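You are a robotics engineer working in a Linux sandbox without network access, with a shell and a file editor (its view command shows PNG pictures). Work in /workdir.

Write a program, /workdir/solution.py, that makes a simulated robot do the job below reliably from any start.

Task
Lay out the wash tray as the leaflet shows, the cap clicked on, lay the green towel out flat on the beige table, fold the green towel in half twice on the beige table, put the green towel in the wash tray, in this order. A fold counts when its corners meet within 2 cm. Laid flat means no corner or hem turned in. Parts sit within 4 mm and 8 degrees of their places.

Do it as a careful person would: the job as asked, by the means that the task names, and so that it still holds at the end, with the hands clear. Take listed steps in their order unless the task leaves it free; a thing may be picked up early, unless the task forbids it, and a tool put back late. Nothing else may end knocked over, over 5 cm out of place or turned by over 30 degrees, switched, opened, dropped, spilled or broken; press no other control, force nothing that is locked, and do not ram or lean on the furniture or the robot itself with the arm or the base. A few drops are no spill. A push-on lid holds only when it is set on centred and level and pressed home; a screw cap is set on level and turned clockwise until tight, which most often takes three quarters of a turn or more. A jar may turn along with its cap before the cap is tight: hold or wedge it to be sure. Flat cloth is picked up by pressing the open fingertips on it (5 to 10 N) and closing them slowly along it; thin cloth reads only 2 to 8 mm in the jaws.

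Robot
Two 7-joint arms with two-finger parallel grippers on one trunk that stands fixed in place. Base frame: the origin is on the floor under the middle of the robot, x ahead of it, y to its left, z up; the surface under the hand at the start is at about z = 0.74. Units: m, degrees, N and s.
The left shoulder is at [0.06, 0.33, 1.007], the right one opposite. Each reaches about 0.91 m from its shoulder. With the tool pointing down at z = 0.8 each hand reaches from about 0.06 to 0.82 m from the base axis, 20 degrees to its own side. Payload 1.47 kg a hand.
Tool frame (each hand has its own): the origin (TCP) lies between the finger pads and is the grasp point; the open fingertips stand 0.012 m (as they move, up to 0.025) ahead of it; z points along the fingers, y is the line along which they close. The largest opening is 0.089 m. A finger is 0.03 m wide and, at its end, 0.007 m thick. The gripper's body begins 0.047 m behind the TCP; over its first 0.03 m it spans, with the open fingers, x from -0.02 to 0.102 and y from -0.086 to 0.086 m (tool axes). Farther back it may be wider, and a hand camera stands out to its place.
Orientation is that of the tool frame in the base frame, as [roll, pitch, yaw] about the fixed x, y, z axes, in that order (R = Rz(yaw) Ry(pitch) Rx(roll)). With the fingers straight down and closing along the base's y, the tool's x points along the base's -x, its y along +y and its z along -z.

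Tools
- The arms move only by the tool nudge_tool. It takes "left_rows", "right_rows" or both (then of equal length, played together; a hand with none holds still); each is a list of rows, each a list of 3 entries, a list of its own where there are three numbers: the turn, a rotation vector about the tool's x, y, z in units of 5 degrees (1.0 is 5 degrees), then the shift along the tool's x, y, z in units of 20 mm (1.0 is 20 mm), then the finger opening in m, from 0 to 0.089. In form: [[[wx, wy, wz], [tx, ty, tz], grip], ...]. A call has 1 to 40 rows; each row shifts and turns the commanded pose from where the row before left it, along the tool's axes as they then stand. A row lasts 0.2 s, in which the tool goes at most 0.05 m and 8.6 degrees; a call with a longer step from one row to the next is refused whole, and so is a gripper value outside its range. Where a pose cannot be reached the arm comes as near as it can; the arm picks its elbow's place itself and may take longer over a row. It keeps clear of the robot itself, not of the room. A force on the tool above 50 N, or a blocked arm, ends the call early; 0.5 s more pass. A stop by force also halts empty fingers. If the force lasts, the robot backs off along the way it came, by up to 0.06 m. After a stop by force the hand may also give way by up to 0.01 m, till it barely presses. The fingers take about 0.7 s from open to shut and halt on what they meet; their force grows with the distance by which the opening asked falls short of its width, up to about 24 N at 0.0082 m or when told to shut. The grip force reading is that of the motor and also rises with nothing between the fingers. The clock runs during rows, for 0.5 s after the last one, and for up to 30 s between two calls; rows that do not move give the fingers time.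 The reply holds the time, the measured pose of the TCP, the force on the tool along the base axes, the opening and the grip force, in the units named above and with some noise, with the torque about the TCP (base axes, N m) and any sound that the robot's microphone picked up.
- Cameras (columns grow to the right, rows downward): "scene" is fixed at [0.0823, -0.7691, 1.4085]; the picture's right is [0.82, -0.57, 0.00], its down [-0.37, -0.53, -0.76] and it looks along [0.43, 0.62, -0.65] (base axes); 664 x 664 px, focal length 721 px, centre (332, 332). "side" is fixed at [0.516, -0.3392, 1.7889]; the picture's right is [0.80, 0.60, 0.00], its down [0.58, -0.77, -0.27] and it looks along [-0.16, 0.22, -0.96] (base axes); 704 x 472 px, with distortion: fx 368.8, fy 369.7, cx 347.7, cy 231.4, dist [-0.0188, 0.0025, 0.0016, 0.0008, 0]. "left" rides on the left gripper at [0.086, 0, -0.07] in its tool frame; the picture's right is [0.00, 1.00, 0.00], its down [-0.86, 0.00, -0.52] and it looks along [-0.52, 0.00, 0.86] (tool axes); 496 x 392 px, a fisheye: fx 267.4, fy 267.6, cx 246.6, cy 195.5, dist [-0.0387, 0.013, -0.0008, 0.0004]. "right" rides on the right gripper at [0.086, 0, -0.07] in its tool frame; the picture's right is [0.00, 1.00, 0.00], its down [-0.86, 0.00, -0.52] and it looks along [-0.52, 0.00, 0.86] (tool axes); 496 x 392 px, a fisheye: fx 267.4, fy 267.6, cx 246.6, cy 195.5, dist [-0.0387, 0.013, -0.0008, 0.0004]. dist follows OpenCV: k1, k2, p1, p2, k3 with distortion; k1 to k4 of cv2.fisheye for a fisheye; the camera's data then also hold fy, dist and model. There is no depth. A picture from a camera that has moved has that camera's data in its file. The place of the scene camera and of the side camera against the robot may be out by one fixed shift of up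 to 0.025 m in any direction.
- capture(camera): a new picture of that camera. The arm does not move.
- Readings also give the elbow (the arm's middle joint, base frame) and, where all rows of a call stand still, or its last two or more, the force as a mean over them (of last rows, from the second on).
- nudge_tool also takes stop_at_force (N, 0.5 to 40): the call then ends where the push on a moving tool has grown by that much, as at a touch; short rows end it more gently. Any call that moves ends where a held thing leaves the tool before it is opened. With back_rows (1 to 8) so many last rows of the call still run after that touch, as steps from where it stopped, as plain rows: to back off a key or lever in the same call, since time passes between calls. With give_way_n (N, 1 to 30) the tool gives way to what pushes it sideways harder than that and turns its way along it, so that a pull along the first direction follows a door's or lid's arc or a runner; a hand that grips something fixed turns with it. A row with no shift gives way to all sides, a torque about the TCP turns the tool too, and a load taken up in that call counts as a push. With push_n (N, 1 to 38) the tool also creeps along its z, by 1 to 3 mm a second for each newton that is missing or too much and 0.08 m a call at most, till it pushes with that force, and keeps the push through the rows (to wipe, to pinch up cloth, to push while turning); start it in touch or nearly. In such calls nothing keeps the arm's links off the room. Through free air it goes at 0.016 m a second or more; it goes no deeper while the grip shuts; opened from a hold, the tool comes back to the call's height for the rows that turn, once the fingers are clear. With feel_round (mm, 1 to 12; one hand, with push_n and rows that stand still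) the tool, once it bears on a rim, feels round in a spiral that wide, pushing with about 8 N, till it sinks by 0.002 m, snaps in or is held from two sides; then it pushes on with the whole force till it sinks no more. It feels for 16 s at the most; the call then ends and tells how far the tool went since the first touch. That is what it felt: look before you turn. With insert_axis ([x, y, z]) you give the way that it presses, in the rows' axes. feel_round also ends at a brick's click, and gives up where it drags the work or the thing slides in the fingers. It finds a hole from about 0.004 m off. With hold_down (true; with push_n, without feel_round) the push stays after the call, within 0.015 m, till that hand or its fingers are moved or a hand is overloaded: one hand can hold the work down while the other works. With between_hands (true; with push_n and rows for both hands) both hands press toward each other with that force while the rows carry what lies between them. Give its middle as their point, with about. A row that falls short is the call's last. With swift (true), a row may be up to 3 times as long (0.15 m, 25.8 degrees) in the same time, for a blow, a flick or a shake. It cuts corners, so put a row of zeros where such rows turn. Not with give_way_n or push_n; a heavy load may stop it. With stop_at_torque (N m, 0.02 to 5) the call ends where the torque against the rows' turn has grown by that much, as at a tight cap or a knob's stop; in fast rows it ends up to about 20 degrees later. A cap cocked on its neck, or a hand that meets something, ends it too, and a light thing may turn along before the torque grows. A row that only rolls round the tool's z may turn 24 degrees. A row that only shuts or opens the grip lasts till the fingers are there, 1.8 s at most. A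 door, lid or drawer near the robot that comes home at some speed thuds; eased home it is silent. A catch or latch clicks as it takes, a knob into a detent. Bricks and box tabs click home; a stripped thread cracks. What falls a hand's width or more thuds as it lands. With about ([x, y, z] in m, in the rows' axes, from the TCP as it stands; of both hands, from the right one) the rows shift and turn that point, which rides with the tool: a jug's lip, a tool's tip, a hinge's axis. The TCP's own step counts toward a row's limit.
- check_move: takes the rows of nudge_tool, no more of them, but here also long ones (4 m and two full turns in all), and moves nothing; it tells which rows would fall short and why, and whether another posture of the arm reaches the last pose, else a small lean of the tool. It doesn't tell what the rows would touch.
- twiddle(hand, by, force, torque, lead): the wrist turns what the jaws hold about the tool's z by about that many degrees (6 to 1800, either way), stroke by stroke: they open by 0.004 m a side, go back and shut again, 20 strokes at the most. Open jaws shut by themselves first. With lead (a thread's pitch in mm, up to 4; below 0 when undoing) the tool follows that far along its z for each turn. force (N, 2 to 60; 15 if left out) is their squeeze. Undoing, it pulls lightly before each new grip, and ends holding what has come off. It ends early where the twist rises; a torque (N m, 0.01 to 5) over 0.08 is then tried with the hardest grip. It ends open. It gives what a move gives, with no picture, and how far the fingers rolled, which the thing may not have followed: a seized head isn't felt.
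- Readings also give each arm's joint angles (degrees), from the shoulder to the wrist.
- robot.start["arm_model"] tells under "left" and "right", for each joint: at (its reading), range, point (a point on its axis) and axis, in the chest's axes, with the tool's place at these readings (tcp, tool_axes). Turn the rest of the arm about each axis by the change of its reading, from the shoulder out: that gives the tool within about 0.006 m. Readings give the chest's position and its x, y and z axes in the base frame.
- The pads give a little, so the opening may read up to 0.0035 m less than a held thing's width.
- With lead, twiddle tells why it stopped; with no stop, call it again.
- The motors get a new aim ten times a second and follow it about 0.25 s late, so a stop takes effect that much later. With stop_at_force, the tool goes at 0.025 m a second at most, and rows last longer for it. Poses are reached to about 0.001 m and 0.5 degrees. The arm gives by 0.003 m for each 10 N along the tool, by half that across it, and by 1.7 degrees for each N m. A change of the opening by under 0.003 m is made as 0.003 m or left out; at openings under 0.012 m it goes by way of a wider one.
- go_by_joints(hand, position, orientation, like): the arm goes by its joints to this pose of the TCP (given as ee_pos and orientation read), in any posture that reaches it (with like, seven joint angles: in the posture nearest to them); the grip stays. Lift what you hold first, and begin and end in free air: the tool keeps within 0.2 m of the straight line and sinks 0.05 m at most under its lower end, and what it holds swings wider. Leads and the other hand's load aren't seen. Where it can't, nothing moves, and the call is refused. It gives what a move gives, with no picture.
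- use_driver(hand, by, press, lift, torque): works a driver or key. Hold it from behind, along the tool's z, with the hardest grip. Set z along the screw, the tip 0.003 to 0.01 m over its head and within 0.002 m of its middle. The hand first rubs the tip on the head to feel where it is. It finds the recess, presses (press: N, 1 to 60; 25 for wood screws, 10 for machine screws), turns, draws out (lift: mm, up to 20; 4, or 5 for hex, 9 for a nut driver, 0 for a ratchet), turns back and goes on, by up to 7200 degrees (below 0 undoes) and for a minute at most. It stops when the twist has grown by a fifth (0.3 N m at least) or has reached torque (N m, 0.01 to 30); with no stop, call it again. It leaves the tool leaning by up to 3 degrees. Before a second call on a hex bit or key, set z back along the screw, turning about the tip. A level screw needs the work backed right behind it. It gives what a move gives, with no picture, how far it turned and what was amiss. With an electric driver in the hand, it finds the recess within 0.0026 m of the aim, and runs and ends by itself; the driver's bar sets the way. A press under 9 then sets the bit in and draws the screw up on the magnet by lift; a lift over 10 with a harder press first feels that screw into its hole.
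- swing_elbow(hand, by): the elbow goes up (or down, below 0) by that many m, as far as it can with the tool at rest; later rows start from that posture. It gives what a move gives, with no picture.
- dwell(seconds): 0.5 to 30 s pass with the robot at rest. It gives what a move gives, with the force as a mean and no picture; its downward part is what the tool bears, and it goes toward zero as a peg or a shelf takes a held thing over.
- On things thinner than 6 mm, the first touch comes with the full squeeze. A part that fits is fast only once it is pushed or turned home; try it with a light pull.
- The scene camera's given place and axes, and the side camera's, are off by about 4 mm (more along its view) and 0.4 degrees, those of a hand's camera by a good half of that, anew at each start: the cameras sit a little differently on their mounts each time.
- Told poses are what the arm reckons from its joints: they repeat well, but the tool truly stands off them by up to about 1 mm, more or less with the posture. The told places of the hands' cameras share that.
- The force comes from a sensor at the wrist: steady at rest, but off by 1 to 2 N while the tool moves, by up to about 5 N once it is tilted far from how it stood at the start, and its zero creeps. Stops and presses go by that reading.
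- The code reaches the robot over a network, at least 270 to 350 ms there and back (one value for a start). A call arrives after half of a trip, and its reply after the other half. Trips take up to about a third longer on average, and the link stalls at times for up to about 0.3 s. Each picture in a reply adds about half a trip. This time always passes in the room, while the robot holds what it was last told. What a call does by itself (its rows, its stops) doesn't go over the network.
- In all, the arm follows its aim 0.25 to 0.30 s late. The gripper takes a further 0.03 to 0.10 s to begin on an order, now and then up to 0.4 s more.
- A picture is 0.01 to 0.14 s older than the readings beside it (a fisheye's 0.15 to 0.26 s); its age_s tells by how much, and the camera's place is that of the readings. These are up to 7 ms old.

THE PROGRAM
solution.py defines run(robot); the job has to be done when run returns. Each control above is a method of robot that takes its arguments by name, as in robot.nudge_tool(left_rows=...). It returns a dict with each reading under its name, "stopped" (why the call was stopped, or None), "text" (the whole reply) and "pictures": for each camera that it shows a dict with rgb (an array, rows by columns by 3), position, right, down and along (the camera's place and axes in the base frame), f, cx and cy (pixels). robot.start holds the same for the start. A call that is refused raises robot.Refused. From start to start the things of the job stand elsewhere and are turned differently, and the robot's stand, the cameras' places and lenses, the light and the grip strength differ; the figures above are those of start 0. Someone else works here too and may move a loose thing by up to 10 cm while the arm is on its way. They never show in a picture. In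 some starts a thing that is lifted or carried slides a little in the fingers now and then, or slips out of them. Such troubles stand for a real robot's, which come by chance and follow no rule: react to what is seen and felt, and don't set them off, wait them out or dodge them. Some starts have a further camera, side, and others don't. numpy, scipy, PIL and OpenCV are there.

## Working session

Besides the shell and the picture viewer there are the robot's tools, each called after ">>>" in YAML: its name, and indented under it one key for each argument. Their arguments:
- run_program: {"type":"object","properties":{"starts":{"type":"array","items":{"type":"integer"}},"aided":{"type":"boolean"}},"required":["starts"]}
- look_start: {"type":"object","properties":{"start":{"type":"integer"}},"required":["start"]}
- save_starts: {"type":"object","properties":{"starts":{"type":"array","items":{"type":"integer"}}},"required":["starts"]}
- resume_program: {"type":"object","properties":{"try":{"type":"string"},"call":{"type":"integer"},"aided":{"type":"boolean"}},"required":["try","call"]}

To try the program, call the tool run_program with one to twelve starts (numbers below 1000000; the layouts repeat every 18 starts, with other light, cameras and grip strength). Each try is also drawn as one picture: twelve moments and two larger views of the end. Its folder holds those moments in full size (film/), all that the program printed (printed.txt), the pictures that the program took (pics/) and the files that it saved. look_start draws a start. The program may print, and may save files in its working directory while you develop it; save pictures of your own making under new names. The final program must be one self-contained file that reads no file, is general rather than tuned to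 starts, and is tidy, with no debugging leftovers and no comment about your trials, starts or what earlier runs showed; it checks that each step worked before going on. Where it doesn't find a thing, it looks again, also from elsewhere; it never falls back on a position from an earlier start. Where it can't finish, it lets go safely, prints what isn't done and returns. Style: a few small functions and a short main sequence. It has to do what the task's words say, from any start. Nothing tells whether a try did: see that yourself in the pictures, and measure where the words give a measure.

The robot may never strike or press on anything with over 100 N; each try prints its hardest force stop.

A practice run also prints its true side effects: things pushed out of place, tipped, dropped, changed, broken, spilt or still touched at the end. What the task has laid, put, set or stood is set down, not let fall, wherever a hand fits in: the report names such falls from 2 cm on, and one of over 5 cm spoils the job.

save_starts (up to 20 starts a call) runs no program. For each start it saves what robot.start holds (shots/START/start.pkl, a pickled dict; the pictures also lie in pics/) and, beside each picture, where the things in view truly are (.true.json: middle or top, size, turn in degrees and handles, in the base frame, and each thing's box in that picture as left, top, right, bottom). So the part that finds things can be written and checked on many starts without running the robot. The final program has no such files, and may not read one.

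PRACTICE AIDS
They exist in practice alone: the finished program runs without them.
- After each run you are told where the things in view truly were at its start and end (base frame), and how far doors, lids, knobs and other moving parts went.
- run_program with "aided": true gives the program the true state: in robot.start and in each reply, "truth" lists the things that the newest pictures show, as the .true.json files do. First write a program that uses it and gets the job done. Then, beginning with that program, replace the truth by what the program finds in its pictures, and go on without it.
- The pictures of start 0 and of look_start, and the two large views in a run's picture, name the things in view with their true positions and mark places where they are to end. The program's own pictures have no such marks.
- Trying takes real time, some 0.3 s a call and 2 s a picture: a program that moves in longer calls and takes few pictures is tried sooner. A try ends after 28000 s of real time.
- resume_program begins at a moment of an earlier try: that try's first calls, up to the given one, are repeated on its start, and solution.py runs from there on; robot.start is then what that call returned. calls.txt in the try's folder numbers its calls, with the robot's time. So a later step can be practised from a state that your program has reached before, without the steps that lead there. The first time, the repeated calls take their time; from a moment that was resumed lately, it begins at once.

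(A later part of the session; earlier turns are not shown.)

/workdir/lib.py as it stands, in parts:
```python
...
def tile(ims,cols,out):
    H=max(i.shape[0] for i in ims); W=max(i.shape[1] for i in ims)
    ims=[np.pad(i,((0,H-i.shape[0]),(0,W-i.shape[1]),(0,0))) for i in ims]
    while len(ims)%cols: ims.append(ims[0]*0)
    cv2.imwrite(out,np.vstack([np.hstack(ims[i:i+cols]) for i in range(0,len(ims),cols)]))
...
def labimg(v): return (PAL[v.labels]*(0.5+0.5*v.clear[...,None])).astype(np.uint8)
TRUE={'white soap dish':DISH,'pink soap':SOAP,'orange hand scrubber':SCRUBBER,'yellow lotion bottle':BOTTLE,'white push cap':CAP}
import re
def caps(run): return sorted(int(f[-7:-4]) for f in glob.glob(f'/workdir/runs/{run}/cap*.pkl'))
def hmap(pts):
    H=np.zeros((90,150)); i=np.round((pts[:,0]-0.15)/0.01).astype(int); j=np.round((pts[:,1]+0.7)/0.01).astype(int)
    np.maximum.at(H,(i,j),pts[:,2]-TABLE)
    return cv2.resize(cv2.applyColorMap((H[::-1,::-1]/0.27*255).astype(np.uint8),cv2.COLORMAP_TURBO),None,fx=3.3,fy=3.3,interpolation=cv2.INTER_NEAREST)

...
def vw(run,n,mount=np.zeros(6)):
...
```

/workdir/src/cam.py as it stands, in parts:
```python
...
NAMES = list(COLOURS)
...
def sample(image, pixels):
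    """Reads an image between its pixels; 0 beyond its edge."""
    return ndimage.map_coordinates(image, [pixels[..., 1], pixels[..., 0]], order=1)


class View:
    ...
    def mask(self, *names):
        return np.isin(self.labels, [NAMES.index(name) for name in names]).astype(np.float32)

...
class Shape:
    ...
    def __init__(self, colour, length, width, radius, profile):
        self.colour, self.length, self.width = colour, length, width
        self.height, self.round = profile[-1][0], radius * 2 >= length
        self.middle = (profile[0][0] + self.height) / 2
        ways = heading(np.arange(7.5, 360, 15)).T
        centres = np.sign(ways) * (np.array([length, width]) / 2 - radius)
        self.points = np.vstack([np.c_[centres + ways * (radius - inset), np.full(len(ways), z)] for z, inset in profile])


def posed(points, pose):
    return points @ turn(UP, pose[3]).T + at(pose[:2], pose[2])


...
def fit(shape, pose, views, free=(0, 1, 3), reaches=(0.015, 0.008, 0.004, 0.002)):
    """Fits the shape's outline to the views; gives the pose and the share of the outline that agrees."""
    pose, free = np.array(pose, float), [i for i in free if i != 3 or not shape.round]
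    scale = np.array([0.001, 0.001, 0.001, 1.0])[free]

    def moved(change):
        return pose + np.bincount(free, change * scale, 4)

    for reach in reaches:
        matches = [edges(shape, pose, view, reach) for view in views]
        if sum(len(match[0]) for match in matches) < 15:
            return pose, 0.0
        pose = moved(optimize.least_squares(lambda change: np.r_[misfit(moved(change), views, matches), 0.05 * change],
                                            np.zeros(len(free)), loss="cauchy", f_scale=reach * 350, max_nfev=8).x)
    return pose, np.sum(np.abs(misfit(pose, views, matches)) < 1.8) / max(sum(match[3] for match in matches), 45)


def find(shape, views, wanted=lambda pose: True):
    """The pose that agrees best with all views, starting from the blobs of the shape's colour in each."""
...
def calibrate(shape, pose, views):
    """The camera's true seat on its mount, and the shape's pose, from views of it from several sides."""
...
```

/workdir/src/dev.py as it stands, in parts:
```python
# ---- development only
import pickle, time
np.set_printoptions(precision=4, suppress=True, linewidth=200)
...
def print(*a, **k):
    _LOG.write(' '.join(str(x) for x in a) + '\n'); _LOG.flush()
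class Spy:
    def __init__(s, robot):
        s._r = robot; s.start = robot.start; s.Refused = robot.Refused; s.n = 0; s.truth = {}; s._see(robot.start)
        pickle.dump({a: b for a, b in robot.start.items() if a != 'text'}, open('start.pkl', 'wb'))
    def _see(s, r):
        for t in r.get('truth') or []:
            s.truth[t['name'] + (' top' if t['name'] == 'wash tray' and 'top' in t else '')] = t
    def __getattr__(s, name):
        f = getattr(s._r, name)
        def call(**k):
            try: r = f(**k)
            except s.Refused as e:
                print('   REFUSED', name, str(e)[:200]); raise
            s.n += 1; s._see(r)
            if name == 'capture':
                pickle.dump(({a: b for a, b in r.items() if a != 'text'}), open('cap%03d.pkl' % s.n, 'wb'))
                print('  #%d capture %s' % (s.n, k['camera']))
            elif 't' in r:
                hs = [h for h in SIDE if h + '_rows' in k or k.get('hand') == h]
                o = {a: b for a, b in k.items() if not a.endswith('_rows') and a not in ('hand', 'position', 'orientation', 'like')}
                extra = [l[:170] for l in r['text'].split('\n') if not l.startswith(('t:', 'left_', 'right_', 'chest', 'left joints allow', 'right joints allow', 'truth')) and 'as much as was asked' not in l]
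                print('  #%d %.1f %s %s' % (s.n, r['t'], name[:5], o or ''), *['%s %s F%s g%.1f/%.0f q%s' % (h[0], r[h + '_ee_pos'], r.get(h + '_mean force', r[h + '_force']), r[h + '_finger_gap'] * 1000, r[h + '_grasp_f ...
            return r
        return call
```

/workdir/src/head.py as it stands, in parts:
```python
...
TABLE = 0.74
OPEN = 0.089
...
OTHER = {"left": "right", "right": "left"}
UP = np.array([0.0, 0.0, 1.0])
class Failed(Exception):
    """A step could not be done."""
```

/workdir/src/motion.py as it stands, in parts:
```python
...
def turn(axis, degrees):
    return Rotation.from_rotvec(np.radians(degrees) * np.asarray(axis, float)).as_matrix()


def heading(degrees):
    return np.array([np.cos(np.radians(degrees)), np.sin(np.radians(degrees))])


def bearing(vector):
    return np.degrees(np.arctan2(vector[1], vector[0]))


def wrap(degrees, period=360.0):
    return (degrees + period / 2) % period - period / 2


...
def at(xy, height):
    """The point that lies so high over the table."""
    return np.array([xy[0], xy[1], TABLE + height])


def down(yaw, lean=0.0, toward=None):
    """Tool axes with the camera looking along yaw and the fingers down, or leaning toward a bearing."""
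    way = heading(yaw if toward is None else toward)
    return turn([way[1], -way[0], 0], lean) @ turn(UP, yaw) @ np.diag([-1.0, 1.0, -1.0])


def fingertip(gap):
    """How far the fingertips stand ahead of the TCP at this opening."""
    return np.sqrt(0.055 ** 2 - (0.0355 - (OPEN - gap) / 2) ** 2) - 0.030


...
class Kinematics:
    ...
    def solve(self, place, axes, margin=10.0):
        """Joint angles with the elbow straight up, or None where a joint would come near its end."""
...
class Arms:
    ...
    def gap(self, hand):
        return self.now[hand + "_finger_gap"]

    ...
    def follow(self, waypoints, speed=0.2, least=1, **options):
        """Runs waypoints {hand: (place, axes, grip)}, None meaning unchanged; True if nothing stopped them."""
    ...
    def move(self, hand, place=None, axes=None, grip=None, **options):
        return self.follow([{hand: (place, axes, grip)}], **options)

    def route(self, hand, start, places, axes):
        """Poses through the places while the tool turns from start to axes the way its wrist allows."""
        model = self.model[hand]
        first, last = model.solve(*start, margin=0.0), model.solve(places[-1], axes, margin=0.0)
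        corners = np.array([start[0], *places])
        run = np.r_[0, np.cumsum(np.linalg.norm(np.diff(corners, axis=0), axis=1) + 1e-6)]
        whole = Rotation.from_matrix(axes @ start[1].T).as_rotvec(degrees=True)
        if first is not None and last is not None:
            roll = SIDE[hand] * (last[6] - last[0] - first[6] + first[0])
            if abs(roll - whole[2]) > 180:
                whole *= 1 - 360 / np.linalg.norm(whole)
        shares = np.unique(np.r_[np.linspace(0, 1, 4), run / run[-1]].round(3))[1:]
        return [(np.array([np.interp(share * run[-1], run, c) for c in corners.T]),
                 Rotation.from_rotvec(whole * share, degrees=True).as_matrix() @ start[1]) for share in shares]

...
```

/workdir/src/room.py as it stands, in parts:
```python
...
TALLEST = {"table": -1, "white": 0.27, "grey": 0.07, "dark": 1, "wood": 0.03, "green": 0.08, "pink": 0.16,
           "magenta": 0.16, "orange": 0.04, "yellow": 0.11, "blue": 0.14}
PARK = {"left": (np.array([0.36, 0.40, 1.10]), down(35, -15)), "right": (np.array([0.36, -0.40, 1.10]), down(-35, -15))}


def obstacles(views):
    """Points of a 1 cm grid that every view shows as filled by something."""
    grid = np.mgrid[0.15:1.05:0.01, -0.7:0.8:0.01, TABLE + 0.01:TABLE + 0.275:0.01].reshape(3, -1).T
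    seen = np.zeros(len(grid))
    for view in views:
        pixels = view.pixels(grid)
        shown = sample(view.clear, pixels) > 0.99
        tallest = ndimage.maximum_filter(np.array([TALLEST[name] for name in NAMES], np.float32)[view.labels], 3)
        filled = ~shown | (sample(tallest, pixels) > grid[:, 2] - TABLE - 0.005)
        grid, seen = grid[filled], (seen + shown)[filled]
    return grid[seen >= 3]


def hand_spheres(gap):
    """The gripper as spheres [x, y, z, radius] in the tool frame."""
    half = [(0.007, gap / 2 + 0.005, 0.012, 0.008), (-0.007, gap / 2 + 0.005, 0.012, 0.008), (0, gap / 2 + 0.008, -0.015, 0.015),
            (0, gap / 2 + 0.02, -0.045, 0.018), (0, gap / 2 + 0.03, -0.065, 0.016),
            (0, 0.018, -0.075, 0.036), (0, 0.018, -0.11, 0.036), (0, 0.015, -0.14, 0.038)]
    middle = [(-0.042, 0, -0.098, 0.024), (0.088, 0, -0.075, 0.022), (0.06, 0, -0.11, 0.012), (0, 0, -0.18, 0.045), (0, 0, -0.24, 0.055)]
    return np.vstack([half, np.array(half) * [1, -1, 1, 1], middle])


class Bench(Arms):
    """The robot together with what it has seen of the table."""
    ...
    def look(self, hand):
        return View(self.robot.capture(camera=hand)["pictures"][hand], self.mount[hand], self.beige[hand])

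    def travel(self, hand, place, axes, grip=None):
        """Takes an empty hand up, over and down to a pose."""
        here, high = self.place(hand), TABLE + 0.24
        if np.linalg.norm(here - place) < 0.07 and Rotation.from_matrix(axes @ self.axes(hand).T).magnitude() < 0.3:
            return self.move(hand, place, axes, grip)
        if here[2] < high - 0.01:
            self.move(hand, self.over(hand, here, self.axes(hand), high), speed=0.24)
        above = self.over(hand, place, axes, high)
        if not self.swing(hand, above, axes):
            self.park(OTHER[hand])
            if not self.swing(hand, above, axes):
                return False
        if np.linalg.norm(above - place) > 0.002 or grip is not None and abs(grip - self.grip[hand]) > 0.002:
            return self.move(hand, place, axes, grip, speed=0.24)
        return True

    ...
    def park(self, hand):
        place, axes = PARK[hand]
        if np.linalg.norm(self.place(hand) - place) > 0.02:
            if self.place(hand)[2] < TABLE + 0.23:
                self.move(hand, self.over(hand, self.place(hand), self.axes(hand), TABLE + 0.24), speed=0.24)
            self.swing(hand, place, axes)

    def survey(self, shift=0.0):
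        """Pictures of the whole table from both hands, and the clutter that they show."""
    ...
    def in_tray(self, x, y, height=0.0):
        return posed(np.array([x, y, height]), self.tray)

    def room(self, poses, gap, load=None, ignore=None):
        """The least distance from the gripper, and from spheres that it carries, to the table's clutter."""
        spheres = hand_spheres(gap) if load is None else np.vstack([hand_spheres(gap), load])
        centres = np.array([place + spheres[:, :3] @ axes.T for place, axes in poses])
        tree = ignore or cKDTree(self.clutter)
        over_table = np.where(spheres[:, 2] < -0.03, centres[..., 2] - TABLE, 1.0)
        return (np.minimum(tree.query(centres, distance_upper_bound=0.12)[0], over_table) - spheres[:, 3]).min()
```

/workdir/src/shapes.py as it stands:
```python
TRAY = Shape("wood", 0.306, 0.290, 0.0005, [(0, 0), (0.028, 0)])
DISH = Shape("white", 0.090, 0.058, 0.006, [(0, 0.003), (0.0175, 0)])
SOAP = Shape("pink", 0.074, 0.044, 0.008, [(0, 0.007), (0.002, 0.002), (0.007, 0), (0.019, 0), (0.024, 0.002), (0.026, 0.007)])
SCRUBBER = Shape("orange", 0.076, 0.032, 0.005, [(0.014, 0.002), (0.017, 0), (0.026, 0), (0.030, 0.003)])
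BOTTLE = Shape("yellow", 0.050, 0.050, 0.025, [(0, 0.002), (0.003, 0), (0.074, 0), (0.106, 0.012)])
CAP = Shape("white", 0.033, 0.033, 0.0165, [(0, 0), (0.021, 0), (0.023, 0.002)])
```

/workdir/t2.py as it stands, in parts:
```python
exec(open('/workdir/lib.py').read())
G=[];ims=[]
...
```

View /workdir/v/a.png

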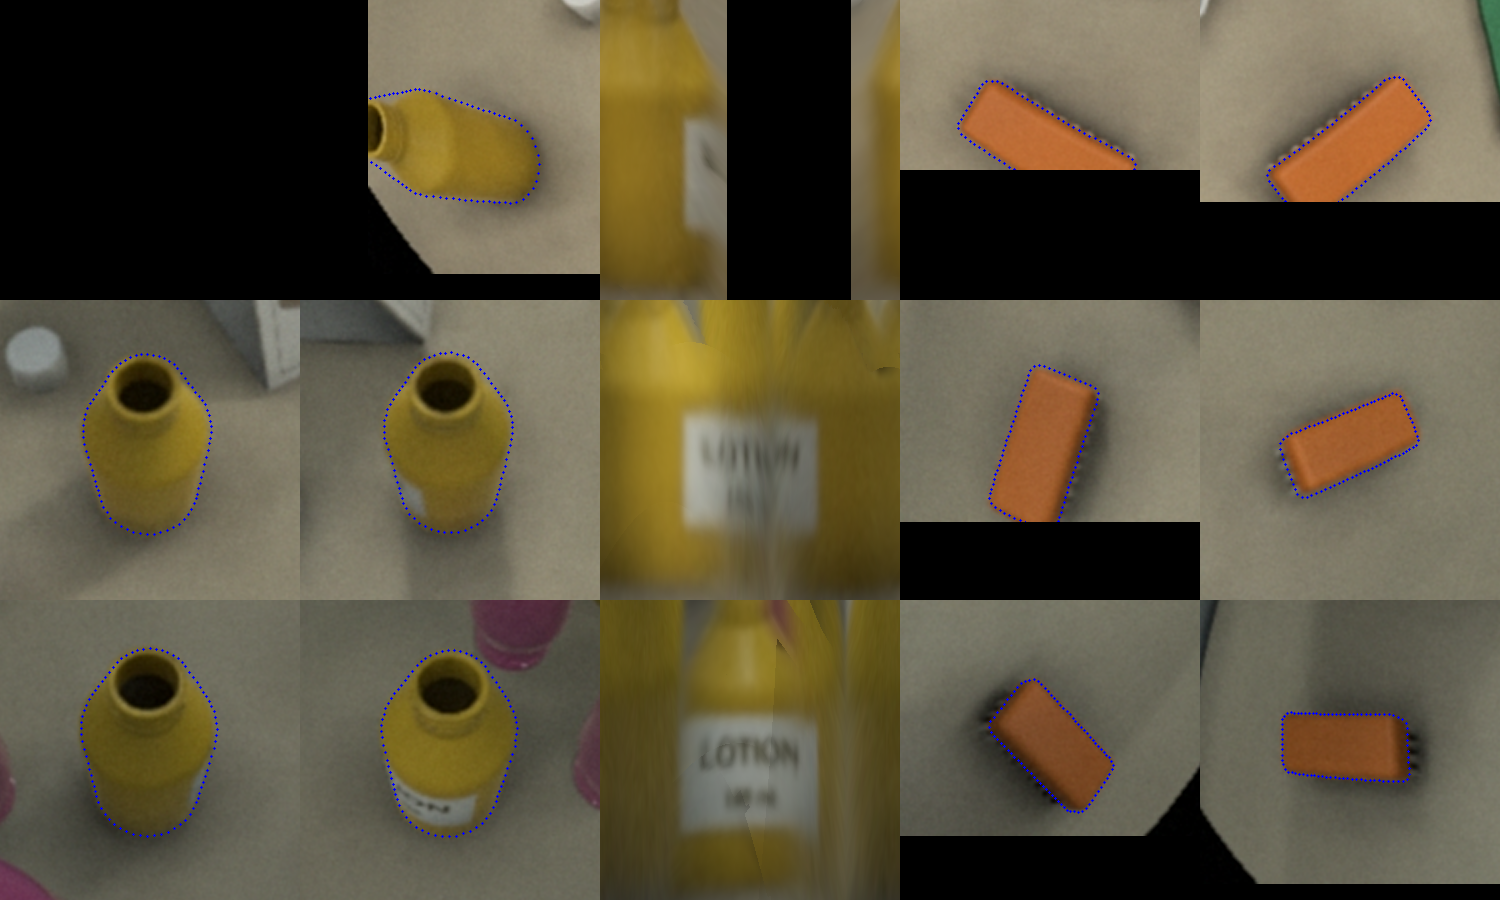

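```bash
cd /workdir && python3 - <<'E'
s=open('src/room.py').read()
a=s.index('def obstacles'); b=s.index('def hand_spheres')
s=s[:a]+'''def obstacles(views):
    """Points of a 1 cm grid that stand on the table and that every view shows as filled by something."""
    grid = np.moveaxis(np.mgrid[0.15:1.05:0.01, -0.7:0.8:0.01, TABLE + 0.01:TABLE + 0.275:0.01], 0, -1)
    filled, seen = np.ones(grid.shape[:3], bool), np.zeros(grid.shape[:3])
    for view in views:
        points = grid[filled]
        pixels = view.pixels(points)
        shown = sample(view.clear, pixels) > 0.99
        tallest = ndimage.maximum_filter(np.array([TALLEST[name] for name in NAMES], np.float32)[view.labels], 3)
        seen[filled] += shown
        filled[filled.copy()] = ~shown | (sample(tallest, pixels) > points[:, 2] - TABLE - 0.005)
    filled &= seen >= 3
    for level in range(1, filled.shape[2]):
        filled[..., level] &= ndimage.binary_dilation(filled[..., level - 1], np.ones((3, 3)))
    return grid[filled]


'''+s[b:]
a=s.index('    def room(self')
s=s[:a]+'''    def on_table(self, pose):
        x, y = (pose[:2] - self.tray[:2]) @ turn(UP, self.tray[3])[:2, :2]
        return -0.19 < x < 0.5 and -0.2 < y < 0.85


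def room(tree, poses, gap, load=np.zeros((0, 3))):
    """The least distance from the gripper, and from points that it carries, to the points of a tree."""
    spheres = np.vstack([hand_spheres(gap), np.c_[load, np.zeros(len(load))]])
    centres = np.array([place + spheres[:, :3] @ axes.T for place, axes in poses])
    over_table = np.where(spheres[:, 3] > 0.015, centres[..., 2] - TABLE, 1.0)
    return (np.minimum(tree.query(centres, distance_upper_bound=0.12)[0], over_table) - spheres[:, 3]).min()


'''
s=s.replace('high = self.place(hand), TABLE + 0.24','high = self.place(hand), HIGH').replace('''if self.place(hand)[2] < TABLE + 0.23:''','''if self.place(hand)[2] < HIGH - 0.01:''').replace('self.axes(hand), TABLE + 0.24)','self.axes(hand), HIGH)')
s=s.replace('PARK = {','HIGH = TABLE + 0.27\nPARK = {')
open('src/room.py','w').write(s)
s=open('src/motion.py').read()
s=s.replace('np.linspace(0, 1, 4), run','np.linspace(0, 1, 13), run')
open('src/motion.py','w').write(s)
s=open('src/cam.py').read()
s=s.replace('matches)) < 1.8)','matches)) < 2.2)')
open('src/cam.py','w').write(s)
s=open('src/dev.py').read()
s=s.replace('class Spy:','note = print\nclass Spy:')
open('src/dev.py','w').write(s)
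E
cat > src/parts.py <<'E'
# ---------------------------------------------------------------- the parts of the wash tray

def label_bearing(pose, views):
    """Which way the bottle's white label faces."""
    angles = np.arange(0, 360, 1.0)
    normals = np.c_[heading(angles).T, 0 * angles]
    white = np.zeros(len(angles))
    for view, height in itertools.product(views, (0.031, 0.045, 0.063)):
        ring = at(pose[:2], pose[2] + height) + 0.025 * normals
        distance = np.linalg.norm(view.place - ring, axis=1)
        facing = np.clip(np.sum((view.place - ring) * normals, 1) / distance - 0.15, 0, 1)
        white += facing / distance * sample(view.mask("white", "grey") - view.mask("yellow"), view.pixels(ring))
    score = np.array([white[np.abs(wrap(angles - angle)) < 81].sum() for angle in angles])
    return bearing(heading(angles[score > score.max() - 0.01 * np.ptp(score)]).sum(1))


class Part:
    """A loose part: how high over its foot the fingertips take it, and where it was last seen."""

    def __init__(self, name, shape, tips):
        self.name, self.shape, self.tips, self.pose = name, shape, tips, None

    def holds(self):
        """Ways to take it, upright ones first: the yaw against its own, the lean, and its width between the fingers."""
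        shape = self.shape
        sides = [(yaw, shape.width) for yaw in range(0, 360, 20 if shape.round else 180)]
        sides += [(yaw, shape.length) for yaw in (90, 270) if not shape.round and shape.length < 0.08]
        return [(yaw, lean, width) for lean in (0, -15, 15, -30, 30, -45) for yaw, width in sides]

    def grasp(self, pose, hold):
        yaw, lean, width = hold
        axes = down(pose[3] + yaw, lean)
        pads = at(pose[:2], pose[2] + 0.006 + max(self.tips, 0.011 * bool(lean)))
        return pads + (0.006 - fingertip(width)) * axes[:, 2], axes

    def spot(self, views, wanted):
        """Takes its pose from the views, if they show it."""
        results = [find(self.shape, views, wanted)]
        if self.pose is not None:
            results.append(fit(self.shape, self.pose, views))
        pose, agreement = max(results, key=lambda result: result[1])
        note("spot", self.name, pose, round(agreement, 2), [round(r[1], 2) for r in results])
        if agreement < 0.35:
            return False
        if self.shape is BOTTLE:
            stayed = self.pose is not None and np.linalg.norm(pose[:2] - self.pose[:2]) < 0.008
            self.views = (self.views if stayed else []) + views
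            pose[3] = label_bearing(pose, self.views)
        elif self.pose is not None:
            pose[3] = self.pose[3] + (0 if self.shape.round else wrap(pose[3] - self.pose[3], 180))
        self.pose = pose
        return True

    def off(self, goal):
        """How far it is from a pose: the shift in m, and the turn in degrees."""
        period = {BOTTLE: 360, CAP: 1e-6}.get(self.shape, 180)
        return np.linalg.norm(self.pose[:2] - goal[:2]), abs(wrap(self.pose[3] - goal[3], period))


class Layout:
    """Brings the parts to their places in the tray."""

    def __init__(self, bench):
        self.bench = bench
        self.parts = [Part("soap dish", DISH, 0.010), Part("soap", SOAP, 0.014), Part("scrubber", SCRUBBER, 0.016),
                      Part("bottle", BOTTLE, 0.046), Part("cap", CAP, 0.005)]
        self.take_stock()

    def take_stock(self):
        """Finds the parts in the bench's survey and takes them out of its clutter."""
        bench = self.bench
        for part in self.parts:
            if part.spot(bench.views, bench.on_table):
                reach = cKDTree(posed(part.shape.points, part.pose)).query(bench.clutter)[0]
                bench.clutter = bench.clutter[reach > 0.028]

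    def tree(self, without):
        things = [posed(part.shape.points, part.pose) for part in self.parts if part is not without and part.pose is not None]
        return cKDTree(np.vstack([self.bench.clutter, *things]))

    def goal(self, part):
        dish, _, _, bottle, _ = self.parts
        if part.shape is SOAP:
            return dish.pose + [0, 0, 0.003, 0]
        if part.shape is CAP:
            return bottle.pose + [0, 0, 0.086, 0]
        y, height, yaw = {DISH: (0.0833, 0.020, 90), SCRUBBER: (-0.0087, 0.016, 0), BOTTLE: (-0.091, 0.006, 180)}[part.shape]
        return np.r_[self.bench.in_tray(0.105, y)[:2], height, yaw + self.bench.tray[3]]

    def carries(self, tree, hand, part, hold, goals):
        """Ways to carry the part to one of the goals, low ones first, each with the room that it leaves."""
        bench, (start, axes) = self.bench, part.grasp(part.pose, hold)
        load = (posed(part.shape.points[::3], part.pose) - start) @ axes
        for clearance, goal, via in itertools.product((0.02, 0.045, 0.09, 0.15), goals, ([], [(0.09, 0.2)], [(-0.02, 0.2)])):
            end, turned = part.grasp(goal, hold)
            height = start[2] - part.pose[2] + max(0.028, part.pose[2], goal[2] + 0.01) + clearance
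            first, *places = [np.r_[xy[:2], height] for xy in (start, *(bench.in_tray(*point) for point in via), end)]
            poses = [(first, axes)] + bench.route(hand, (start, axes), places, turned)
            if bench.reaches(hand, poses[::-2] + [(end, turned)]):
                yield room(tree, poses, hold[2], load), goal, poses

    def free_spots(self, tree, hand, part):
        """Poses on the table where the right hand can take the part upright."""
        shoulder = self.bench.model[hand].shoulder[:2]
        spots = [self.bench.in_tray(x, y, 0.01) for y in (0.23, 0.29, 0.35, 0.41) for x in (0.14, 0.08, 0.2, 0.02, -0.04)]
        spots.sort(key=lambda spot: -round(min(tree.query(spot)[0], 0.085), 2))
        return [np.r_[spot[:2], 0, part.pose[3] + bearing(spot[:2] - shoulder) - bearing(part.pose[:2] - shoulder) + extra]
                for spot in spots if self.bench.reaches("right", [(spot + 0.15 * UP, down(180))]) for extra in (0, 50, -50)][:9]

    def plans(self, part, direct):
        """Ways to move the part, to its place if direct and else to a free spot, each with the room that it leaves."""
        bench, tree = self.bench, self.tree(part)
        for hold, hand in itertools.product(part.holds(), ("right", "left")):
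            if direct and (hand == "left" or hold[1] or hold[2] > part.shape.width):
                continue
            place, axes = part.grasp(part.pose, hold)
            approach = [(place - back * axes[:, 2], axes) for back in (0, 0.03, 0.07, 0.11)]
            if not bench.reaches(hand, approach[::3]):
                continue
            free = room(tree, approach, min(hold[2] + 0.02, OPEN))
            if free < -0.02:
                continue
            turns = {BOTTLE: [0], CAP: range(0, 360, 90)}.get(part.shape, [0, 180])
            goals = [self.goal(part) + [0, 0, 0, yaw] for yaw in turns] if direct else self.free_spots(tree, hand, part)
            way = first_roomy(self.carries(tree, hand, part, hold, goals), 0.012)
            if way:
                yield min(free, way[0]), hand, hold, *way[1:]

    def plan(self, part, direct):
        best = first_roomy(itertools.chain(self.plans(part, True) if direct else [], self.plans(part, False)), 0.008)
        note("plan", part.name, best and best[:4], best and best[4][0][0])
        if not best:
            raise Failed(f"the {part.name} is out of reach")
        return best[1:]

    def approach(self, part, hand, hold):
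        """Comes down to the part, looking at it on the way; False if it is not where it was."""
        bench, before = self.bench, part.pose
        bench.park(OTHER[hand])
        for back in (0.11, 0.05):
            place, axes = part.grasp(part.pose, hold)
            bench.travel(hand, place - back * axes[:, 2], axes, OPEN)
            if not part.spot([bench.look(hand)], lambda pose: np.linalg.norm(pose[:2] - before[:2]) < 0.16):
                part.pose = None
                return False
            shift, twist = part.off(before)
            if shift > 0.012 or twist > 12:
                return False
        return True

    def pick(self, part, hand, hold):
        bench, (place, axes) = self.bench, part.grasp(part.pose, hold)
        bench.move(hand, place - 0.03 * axes[:, 2], axes, min(hold[2] + 0.02, OPEN), speed=0.1, least=2)
        bench.move(hand, place, axes, stop_at_force=5)
        if np.linalg.norm(bench.place(hand) - place) < 0.008:
            bench.move(hand, grip=hold[2] + 0.004, least=2)
            bench.move(hand, grip=hold[2] - 0.012, least=5)
            if abs(bench.gap(hand) - hold[2]) < 0.006:
                return True
        self.let_go(hand, hold[2])
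        return False

    def let_go(self, hand, width):
        bench = self.bench
        bench.move(hand, grip=min(width + 0.012, OPEN), least=3)
        bench.move(hand, bench.place(hand) - 0.05 * bench.axes(hand)[:, 2], speed=0.12)

    def set_down(self, part, hand, hold, goal):
        bench, (place, axes) = self.bench, part.grasp(goal, hold)
        bench.move(hand, place + 0.03 * UP, axes, speed=0.1)
        bench.move(hand, place - 0.004 * UP, axes, speed=0.015, stop_at_force=4)
        if goal[2] > 0 and (bench.place(hand)[2] > place[2] + 0.004 or part.shape is CAP):
            bench.move(hand, least=5, push_n=25 if part.shape is CAP else 8, feel_round=5)
        self.let_go(hand, hold[2])
        part.pose = goal

    def shift(self, part, direct):
        """Moves the part once, to its place or to a free spot."""
        bench = self.bench
        hand, hold, goal, poses = self.plan(part, direct)
        if not self.approach(part, hand, hold) or not self.pick(part, hand, hold):
            return
        note("inhand", fit(part.shape, part.pose, [bench.look(hand)], (0, 1, 2, 3)), part.pose)
        bench.follow([{hand: (*pose, None)} for pose in poses], speed=0.15)
        if abs(bench.gap(hand) - hold[2]) > 0.006:
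            self.let_go(hand, hold[2])
            part.pose = None
            return
        held = goal + [0, 0, poses[-1][0][2] - part.grasp(goal, hold)[0][2], 0]
        view = bench.look(hand)
        note("inhand", fit(part.shape, held, [view], (0, 1, 2, 3)), held, "tray", fit(TRAY, bench.tray, [view]))
        self.set_down(part, hand, hold, goal)
        part.views = []

    def seated(self, part):
        """Looks at the part from two sides and tells whether it sits in its place."""
        bench, goal, views = self.bench, self.goal(part), []
        if part.off(goal)[0] > 0.02:
            return False
        for yaw in (-50, -120):
            axes = down(yaw)
            if bench.travel("right", at(goal[:2], max(goal[2] + 0.06, 0.09) + part.shape.height), axes, OPEN):
                views.append(bench.look("right"))
        found = part.spot(views, lambda pose: False)
        shift, twist = part.off(goal)
        note("seated", part.name, shift, twist, fit(part.shape, part.pose, views, (0, 1, 2, 3)), goal)
        return found and shift < 0.003 and twist < 5

    def put(self, part):
        for _ in range(5):
            if part.pose is None:
                self.bench.survey()
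                self.take_stock()
            elif self.seated(part):
                return
            else:
                self.shift(part, True)
        raise Failed(f"the {part.name} is not in its place")


def first_roomy(options, enough):
    """The first option whose room is enough, else the roomiest."""
    best = None
    for option in options:
        if option[0] >= enough:
            return option
        best = option if best is None or option[0] > best[0] else best
    return best


E
python3 - <<'E'
s=open('/workdir/src/motion.py').read()
s=s.replace('''    def route(self''','''    def reaches(self, hand, poses):
        return all(self.model[hand].solve(*pose) is not None for pose in poses)

    def route(self''')
open('/workdir/src/motion.py','w').write(s)
s=open('/workdir/lib.py').read()
s=s.replace("'room']","'room','parts']").replace("import pickle,","note=print\nimport pickle,")
s+='''
class FakeRobot:
    Refused=Exception
    def __init__(s,n): s.start=pickle.load(open(f'/workdir/shots/{n}/start.pkl','rb'))
'''
open('/workdir/lib.py','w').write(s)
E
cat > t3.py <<'E'
exec(open('lib.py').read())
ims=[]
for s in (0,3,4,7,10,12,15,17):
    run=f'006_start{s}'; b=Bench(FakeRobot(s)); b.views=[vw(run,n) for n in caps(run)]
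    pose,ag=find(TRAY,b.views); pose[3]=wrap(pose[3],90); m,b.tray=calibrate(TRAY,pose,b.views[3:])
    b.clutter=obstacles(b.views); T={}
    for v in b.views: T.update(v.truth)
    note=lambda *a:0
    L=Layout(b); ims.append(hmap(b.clutter)); print('start',s)
    for p,n in zip(L.parts,TRUE):
        t=time.time(); 
        if p.pose is None: print(n,'NOT FOUND'); continue
        old=p.pose.copy()
        best=first_roomy(itertools.chain(L.plans(p,True),L.plans(p,False)),0.008)
        print('  %-9s'%p.name,((old[:2]-T[n]['centre'][:2])*1000).round(1),round(wrap(old[3]-T[n]['yaw']+90) ),T[n]['centre'][:2],best and (round(best[0],3),best[1],best[2],best[3].round(2),round(best[4][0][0][2],3)),round(time.time()-t,1))
        p.pose=L.goal(p)
tile(ims,3,'v/a.png')
E
python3 t3.py
```

```text
start 0
  soap dish [ 0.5 -0.6] -91 [0.528, -0.166] (np.float64(0.009), 'right', (180, 0, 0.058), array([  0.5 ,  -0.31,   0.02, 269.96]), np.float64(0.951)) 0.2
  soap      [0.9 0.5] -90 [0.727, 0.026] (np.float64(0.008), 'left', (180, -45, 0.044), array([  0.42,  -0.16,   0.  , -53.13]), np.float64(0.95)) 12.0
  scrubber  [0.1 1.8] -1 [0.603, -0.041] (np.float64(0.013), 'right', (0, 0, 0.032), array([  0.5 ,  -0.4 ,   0.02, 179.96]), np.float64(0.959)) 0.1
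  bottle    [-1.6 -0.7] -3 [0.631, 0.252] (np.float64(0.013), 'left', (240, 0, 0.05), array([   0.42,   -0.1 ,    0.  , -157.56]), np.float64(0.882)) 5.5
  cap       [ 1.1 -0.5] -167 [0.737, -0.072] (np.float64(0.015), 'right', (140, 15, 0.033), array([  0.42,  -0.1 ,   0.  , 177.59]), np.float64(0.823)) 4.8
start 3
  soap dish [ 0.9 -0.1] -90 [0.62, -0.194] (np.float64(-0.0), 'right', (0, 15, 0.058), array([ 0.42, -0.1 ,  0.  , 52.46]), np.float64(0.95)) 12.9
  soap      [-0.3  0.2] 90 [0.65, -0.037] (np.float64(0.016), 'right', (90, 0, 0.074), array([  0.42,  -0.1 ,   0.  , 102.74]), np.float64(0.819)) 3.5
  scrubber  [-0.4  1.3] -180 [0.65, 0.084] (np.float64(0.008), 'right', (0, -15, 0.032), array([  0.42,  -0.1 ,   0.  , 118.09]), np.float64(0.958)) 1.6
  bottle    [0.  1.3] -46 [0.758, 0.059] (np.float64(0.01), 'left', (80, -15, 0.05), array([ 0.42, -0.16,  0.  , 56.09]), np.float64(0.986)) 1.9
  cap       [0.4 0.4] -170 [0.547, -0.138] (np.float64(0.013), 'right', (0, 0, 0.033), array([  0.5 ,  -0.48,   0.09, 179.97]), np.float64(0.916)) 0.1
start 4
  soap dish [0.9 0.2] 90 [0.57, -0.219] (np.float64(0.009), 'right', (0, 0, 0.058), array([  0.6 ,  -0.36,   0.02, 270.01]), np.float64(0.951)) 0.2
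  soap      [0.7 0.4] -91 [0.862, -0.022] None 0.2
  scrubber  [-1.2 -0.1] 4 [0.654, 0.01] (np.float64(0.015), 'right', (90, 0, 0.076), array([  0.46,  -0.21,   0.  , 156.85]), np.float64(0.821)) 3.2
  bottle    [ 0.9 -1.3] 4 [0.757, 0.058] (np.float64(0.015), 'left', (140, -15, 0.05), array([ 0.64, -0.15,  0.  , -7.42]), np.float64(0.926)) 0.8
  cap       [ 0.9 -0.1] -116 [0.711, -0.078] (np.float64(0.021), 'right', (0, 0, 0.033), array([  0.6 ,  -0.53,   0.09, 180.01]), np.float64(0.916)) 0.1
start 7
  soap dish [0.5 0.3] -90 [0.632, 0.001] (np.float64(0.009), 'right', (0, 0, 0.058), array([ 0.6 , -0.16,  0.02, 90.16]), np.float64(0.951)) 0.2
  soap      [-0.8  0.2] 90 [0.657, 0.11] (np.float64(0.011), 'left', (0, 0, 0.044), array([ 0.51,  0.05,  0.  , 64.88]), np.float64(0.955)) 0.8
  scrubber  [2.2 1.7] -3 [0.783, 0.158] (np.float64(0.014), 'left', (90, -15, 0.076), array([  0.51,   0.05,   0.  , 102.51]), np.float64(0.95)) 0.9
  bottle    [ 1.2 -1.1] 2 [0.68, 0.238] (np.float64(0.013), 'left', (20, 0, 0.05), array([  0.51,  -0.01,   0.  , -27.75]), np.float64(0.882)) 0.4
  cap       [2.6 3.2] 178 [0.755, 0.363] (np.float64(0.01), 'left', (0, 0, 0.033), array([ 0.45, -0.01,  0.  , 94.57]), np.float64(0.947)) 0.9
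start 10
  soap dish [1.2 0.3] 90 [0.714, -0.108] (np.float64(0.004), 'left', (0, -30, 0.058), array([  0.58,  -0.09,   0.  , 147.28]), np.float64(0.948)) 7.6
  soap      [-1.1  0.6] -91 [0.508, -0.226] (np.float64(0.011), 'right', (0, 0, 0.044), array([ 0.55, -0.36,  0.02, 90.07]), np.float64(0.9)) 0.1
  scrubber  [-2.  -0.9] 179 [0.723, 0.006] (np.float64(0.011), 'right', (90, -15, 0.076), array([ 0.58, -0.15,  0.  , 51.64]), np.float64(0.95)) 1.7
  bottle    [-2.   0.4] -3 [0.635, 0.049] (np.float64(0.022), 'right', (0, 0, 0.05), array([  0.55,  -0.53,   0.01, 180.07]), np.float64(0.882)) 0.1
  cap       [-1.4 -0.2] -82 [0.628, 0.138] (np.float64(0.021), 'right', (0, 15, 0.033), array([ 0.58, -0.15,  0.  , 68.62]), np.float64(0.823)) 14.3
start 12
  soap dish [-0.  -0.7] -90 [0.538, 0.004] (np.float64(0.007), 'right', (180, 15, 0.058), array([ 0.41, -0.06,  0.  , 67.87]), np.float64(0.95)) 16.4
  soap      [ 0.9 -1.7] -89 [0.68, 0.043] (np.float64(0.01), 'left', (0, -15, 0.044), array([  0.59,  -0.06,   0.  , 180.96]), np.float64(0.955)) 4.5
  scrubber  [-2.4 -1.2] 0 [0.556, 0.261] (np.float64(0.013), 'left', (270, -30, 0.076), array([  0.41,  -0.06,   0.  , -50.03]), np.float64(0.949)) 10.1
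  bottle    [0.4 0.5] 4 [0.675, 0.171] (np.float64(0.012), 'left', (0, 0, 0.05), array([  0.41,  -0.06,   0.  , -80.6 ]), np.float64(0.882)) 0.4
  cap       [0. 0.] 108 [0.758, 0.261] (np.float64(0.008), 'left', (100, 0, 0.033), array([ 0.41, -0.06,  0.  , -3.41]), np.float64(0.947)) 5.7
start 15
  soap dish [-0.7  0.5] 91 [0.586, -0.116] (np.float64(0.009), 'right', (180, 0, 0.058), array([ 0.5 , -0.26,  0.02, 90.09]), np.float64(0.951)) 0.2
  soap      [ 0.3 -0.8] -90 [0.569, 0.136] (np.float64(0.009), 'left', (180, 0, 0.044), array([  0.35,  -0.11,   0.  , -67.05]), np.float64(0.955)) 4.0
  scrubber  [ 1.  -1.5] 175 [0.577, 0.042] (np.float64(0.018), 'right', (90, 0, 0.076), array([  0.47,  -0.11,   0.  , -12.78]), np.float64(0.821)) 3.6
  bottle    [ 1.7 -1.2] 12 [0.713, 0.164] (np.float64(0.016), 'left', (0, 0, 0.05), array([   0.47,   -0.11,    0.  , -141.38]), np.float64(0.927)) 0.6
  cap       [-1.1 -0.1] -119 [0.44, 0.228] (np.float64(0.015), 'right', (200, -15, 0.033), array([  0.47,  -0.11,   0.  , -27.75]), np.float64(0.893)) 24.7
start 17
  soap dish [ 0.7 -1. ] 90 [0.477, -0.015] (np.float64(0.008), 'right', (180, -15, 0.058), array([  0.59,  -0.  ,   0.  , 188.07]), np.float64(0.95)) 16.2
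  soap      [-0.7 -0.1] 90 [0.659, 0.322] (np.float64(0.009), 'left', (0, 0, 0.044), array([ 0.59, -0.  ,  0.  , 17.16]), np.float64(0.955)) 0.6
  scrubber  [-2.7  0.9] -1 [0.592, 0.107] (np.float64(0.016), 'right', (90, 0, 0.076), array([  0.59,  -0.  ,   0.  , 190.81]), np.float64(0.821)) 2.7
  bottle    [-2.   0.4] -1 [0.744, 0.092] (np.float64(0.021), 'left', (0, -15, 0.05), array([  0.35,  -0.06,   0.  , 123.11]), np.float64(0.856)) 0.3
  cap       [1.4 0.6] 38 [0.56, 0.208] (np.float64(0.013), 'left', (0, 0, 0.033), array([  0.35,  -0.06,   0.  , 104.18]), np.float64(0.842)) 0.3
```

View /workdir/v/a.png

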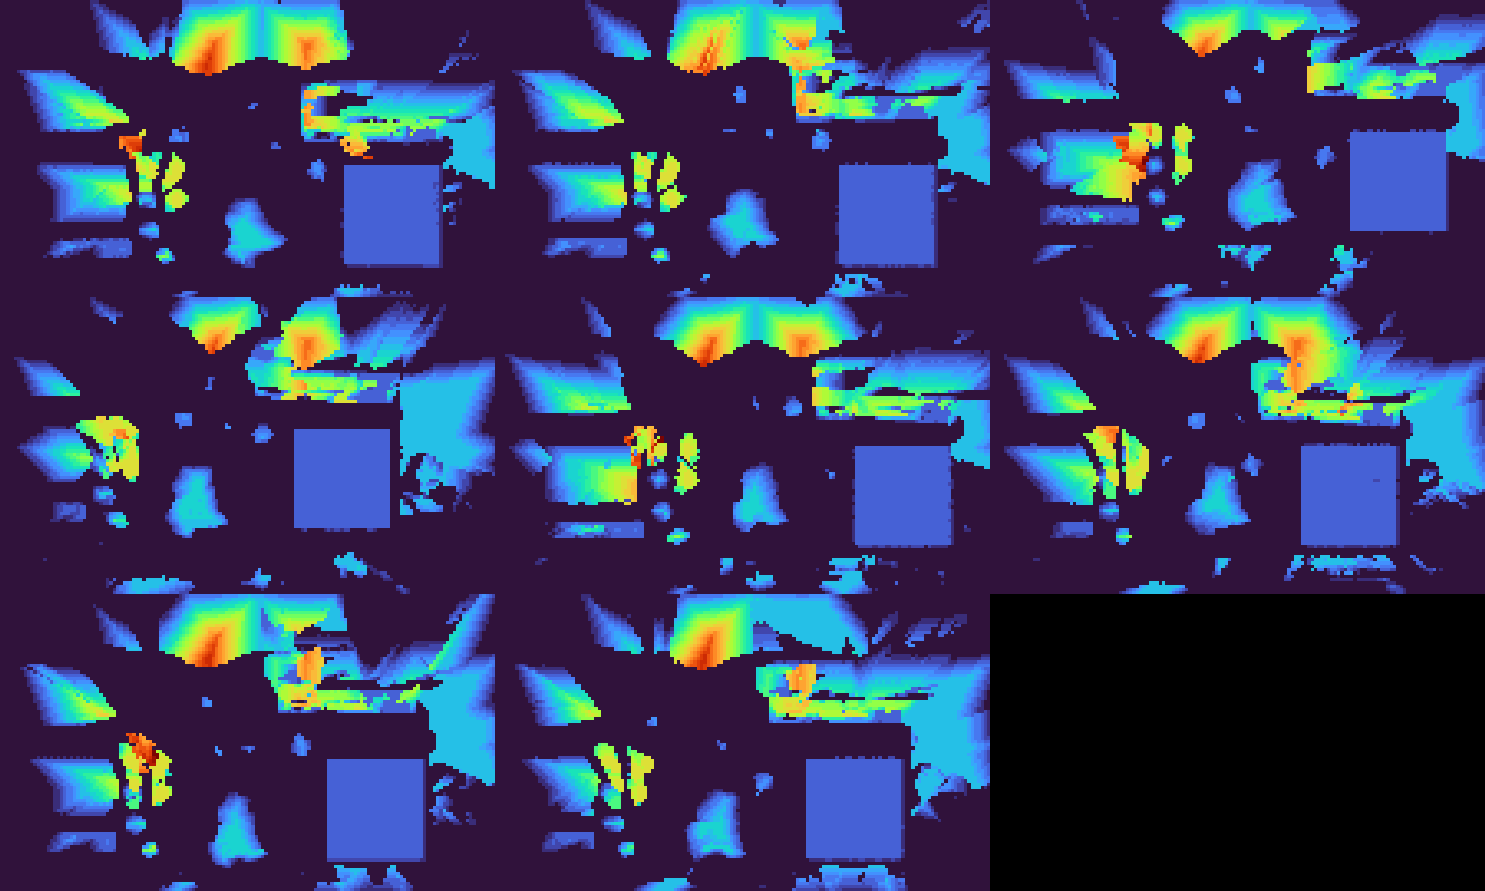

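```bash
cd /workdir && python3 - <<'E'
s=open('src/room.py').read()
s=s.replace("filled[..., level] &= ndimage.binary_dilation(filled[..., level - 1], np.ones((3, 3)))","""below = ndimage.binary_closing(filled[..., level - 1], np.ones((3, 3))) | filled[..., level - 1]
        filled[..., level] &= below | np.roll(below, 1, 0)""")
open('src/room.py','w').write(s)
s=open('src/cam.py').read()
s=s.replace('''for z, inset in profile])
''','''for z, inset in profile])
        box = np.array(list(itertools.product(*(np.linspace(-0.5, 0.5, count) for count in (7, 5, 5)))))
        self.solid = self.points if self.round else (box + UP / 2) * [length, width, self.height]
''')
open('src/cam.py','w').write(s)
s=open('src/parts.py').read()
s=s.replace("cKDTree(posed(part.shape.points, part.pose))","cKDTree(posed(part.shape.solid, part.pose))").replace("things = [posed(part.shape.points,","things = [posed(part.shape.solid,").replace("part.shape.points[::3]","part.shape.solid[::2]")
s=s.replace("bench.clutter[reach > 0.028]","bench.clutter[reach > 0.018 + 0.25 * part.shape.height]")
s=s.replace('''            if bench.reaches(hand, poses[::-2] + [(end, turned)]):
                yield room(tree, poses, hold[2], load), goal, poses
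''','''            free = room(tree, poses, hold[2], load)
            if free > 0 and bench.reaches(hand, [(end, turned)] + poses[::-2]):
                yield free, goal, poses
''')
open('src/parts.py','w').write(s)
E
python3 t3.py | sed 's/np.float64//g; s/array//g'
```

```text
start 0
  soap dish [ 0.5 -0.6] -91 [0.528, -0.166] ((0.006), 'left', (180, -45, 0.058), ([ 0.42, -0.1 ,  0.  , 75.26]), (0.841)) 19.5
  soap      [0.9 0.5] -90 [0.727, 0.026] ((0.012), 'right', (180, -15, 0.044), ([ 0.42, -0.1 ,  0.  , 81.34]), (0.955)) 1.2
  scrubber  [0.1 1.8] -1 [0.603, -0.041] ((0.015), 'right', (0, 0, 0.032), ([  0.5 ,  -0.4 ,   0.02, 179.96]), (0.854)) 0.1
  bottle    [-1.6 -0.7] -3 [0.631, 0.252] ((0.008), 'left', (160, 0, 0.05), ([   0.6 ,   -0.04,    0.  , -141.78]), (0.987)) 2.1
  cap       [ 1.1 -0.5] -167 [0.737, -0.072] ((0.018), 'right', (320, -15, 0.033), ([  0.54,  -0.04,   0.  , 226.04]), (0.823)) 1.5
start 3
  soap dish [ 0.9 -0.1] -90 [0.62, -0.194] ((0.003), 'right', (180, 0, 0.058), ([  0.5 ,  -0.31,   0.02, 269.97]), (0.846)) 8.0
  soap      [-0.3  0.2] 90 [0.65, -0.037] ((0.011), 'right', (0, 0, 0.044), ([ 0.5 , -0.31,  0.02, 89.97]), (0.96)) 0.2
  scrubber  [-0.4  1.3] -180 [0.65, 0.084] ((0.026), 'right', (0, -15, 0.032), ([  0.42,  -0.16,   0.  , 160.75]), (0.828)) 0.1
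  bottle    [0.  1.3] -46 [0.758, 0.059] ((0.018), 'left', (60, -15, 0.05), ([ 0.42, -0.16,  0.  ,  6.09]), (0.856)) 0.3
  cap       [0.4 0.4] -170 [0.547, -0.138] ((0.013), 'right', (0, 0, 0.033), ([  0.5 ,  -0.48,   0.09, 179.97]), (0.916)) 0.1
start 4
  soap dish [0.9 0.2] 90 [0.57, -0.219] ((0.005), 'right', (180, 30, 0.058), ([  0.52,  -0.15,   0.  , 220.73]), (0.948)) 15.1
  soap      [0.7 0.4] -91 [0.862, -0.022] None 0.2
  scrubber  [-1.2 -0.1] 4 [0.654, 0.01] ((0.019), 'right', (0, 0, 0.032), ([  0.6 ,  -0.45,   0.02, 180.01]), (0.854)) 0.1
  bottle    [ 0.9 -1.3] 4 [0.757, 0.058] ((0.015), 'left', (140, -15, 0.05), ([  0.46,  -0.21,   0.  , -71.37]), (0.856)) 0.4
  cap       [ 0.9 -0.1] -116 [0.711, -0.078] ((0.025), 'right', (0, 0, 0.033), ([  0.6 ,  -0.53,   0.09, 180.01]), (0.916)) 0.1
start 7
  soap dish [0.5 0.3] -90 [0.632, 0.001] ((0.004), 'left', (0, -30, 0.058), ([ 0.51,  0.05,  0.  , 34.56]), (0.888)) 10.7
  soap      [-0.8  0.2] 90 [0.657, 0.11] ((0.013), 'left', (0, 0, 0.044), ([ 0.45, -0.01,  0.  ,  5.75]), (0.85)) 0.4
  scrubber  [2.2 1.7] -3 [0.783, 0.158] ((0.012), 'left', (90, -15, 0.076), ([ 0.51, -0.01,  0.  , -2.64]), (0.845)) 0.3
  bottle    [ 1.2 -1.1] 2 [0.68, 0.238] ((0.022), 'left', (20, 0, 0.05), ([  0.51,  -0.01,   0.  , -27.75]), (0.857)) 0.2
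  cap       [2.6 3.2] 178 [0.755, 0.363] ((0.02), 'left', (0, 0, 0.033), ([ 0.51, -0.01,  0.  , 48.54]), (0.817)) 0.1
start 10
  soap dish [1.2 0.3] 90 [0.714, -0.108] ((0.003), 'right', (180, 0, 0.058), ([ 0.58, -0.09,  0.  , 58.12]), (0.949)) 4.6
  soap      [-1.1  0.6] -91 [0.508, -0.226] ((0.008), 'right', (0, 0, 0.044), ([  0.58,  -0.21,   0.  , 190.67]), (0.955)) 1.3
  scrubber  [-2.  -0.9] 179 [0.723, 0.006] ((0.013), 'left', (0, -15, 0.032), ([ 0.58, -0.15,  0.  , 93.23]), (0.898)) 0.5
  bottle    [-2.   0.4] -3 [0.635, 0.049] ((0.022), 'right', (0, 0, 0.05), ([  0.55,  -0.53,   0.01, 180.07]), (0.882)) 0.1
  cap       [-1.4 -0.2] -82 [0.628, 0.138] ((0.016), 'right', (140, -15, 0.033), ([ 0.58, -0.15,  0.  , 68.62]), (0.823)) 9.3
start 12
  soap dish [-0.  -0.7] -90 [0.538, 0.004] ((0.005), 'right', (0, -15, 0.058), ([ 0.59, -0.06,  0.  , 57.08]), (0.95)) 16.6
  soap      [ 0.9 -1.7] -89 [0.68, 0.043] ((0.01), 'left', (90, 0, 0.074), ([  0.65,   0.06,   0.  , 142.78]), (0.819)) 0.7
  scrubber  [-2.4 -1.2] 0 [0.556, 0.261] ((0.018), 'left', (0, 0, 0.032), ([ 0.65,  0.06,  0.  , 23.68]), (0.829)) 0.1
  bottle    [0.4 0.5] 4 [0.675, 0.171] ((0.072), 'left', (0, 0, 0.05), ([ 0.65,  0.06,  0.  , -6.89]), (0.857)) 0.1
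  cap       [0. 0.] 108 [0.758, 0.261] ((0.056), 'left', (0, 0, 0.033), ([ 0.65,  0.06,  0.  , 70.3 ]), (0.817)) 0.2
start 15
  soap dish [-0.7  0.5] 91 [0.586, -0.116] ((0.006), 'right', (180, 15, 0.058), ([ 0.47, -0.11,  0.  , 64.41]), (0.845)) 15.5
  soap      [ 0.3 -0.8] -90 [0.569, 0.136] ((0.009), 'right', (0, 0, 0.044), ([  0.5 ,  -0.26,   0.02, 270.09]), (0.96)) 0.2
  scrubber  [ 1.  -1.5] 175 [0.577, 0.042] ((0.015), 'right', (0, 0, 0.032), ([  0.5 ,  -0.35,   0.02, 180.09]), (0.854)) 0.1
  bottle    [ 1.7 -1.2] 12 [0.713, 0.164] ((0.04), 'left', (0, 0, 0.05), ([   0.47,   -0.11,    0.  , -141.38]), (0.857)) 0.1
  cap       [-1.1 -0.1] -119 [0.44, 0.228] ((0.013), 'right', (40, 0, 0.033), ([  0.5 ,  -0.43,   0.09, 180.09]), (0.916)) 0.4
start 17
  soap dish [ 0.7 -1. ] 90 [0.477, -0.015] ((0.005), 'left', (0, -45, 0.058), ([ 0.59, -0.06,  0.  , 96.8 ]), (0.946)) 12.8
  soap      [-0.7 -0.1] 90 [0.659, 0.322] ((0.009), 'left', (0, 0, 0.044), ([ 0.59, -0.  ,  0.  , 67.16]), (0.85)) 0.3
  scrubber  [-2.7  0.9] -1 [0.592, 0.107] ((0.028), 'right', (0, 0, 0.032), ([  0.5 ,  -0.3 ,   0.02, 180.24]), (0.899)) 0.1
  bottle    [-2.   0.4] -1 [0.744, 0.092] ((0.021), 'left', (0, -15, 0.05), ([  0.35,  -0.06,   0.  , 123.11]), (0.856)) 0.3
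  cap       [1.4 0.6] 38 [0.56, 0.208] ((0.056), 'left', (0, 0, 0.033), ([  0.53,   0.06,   0.  , 127.51]), (0.817)) 0.2
```

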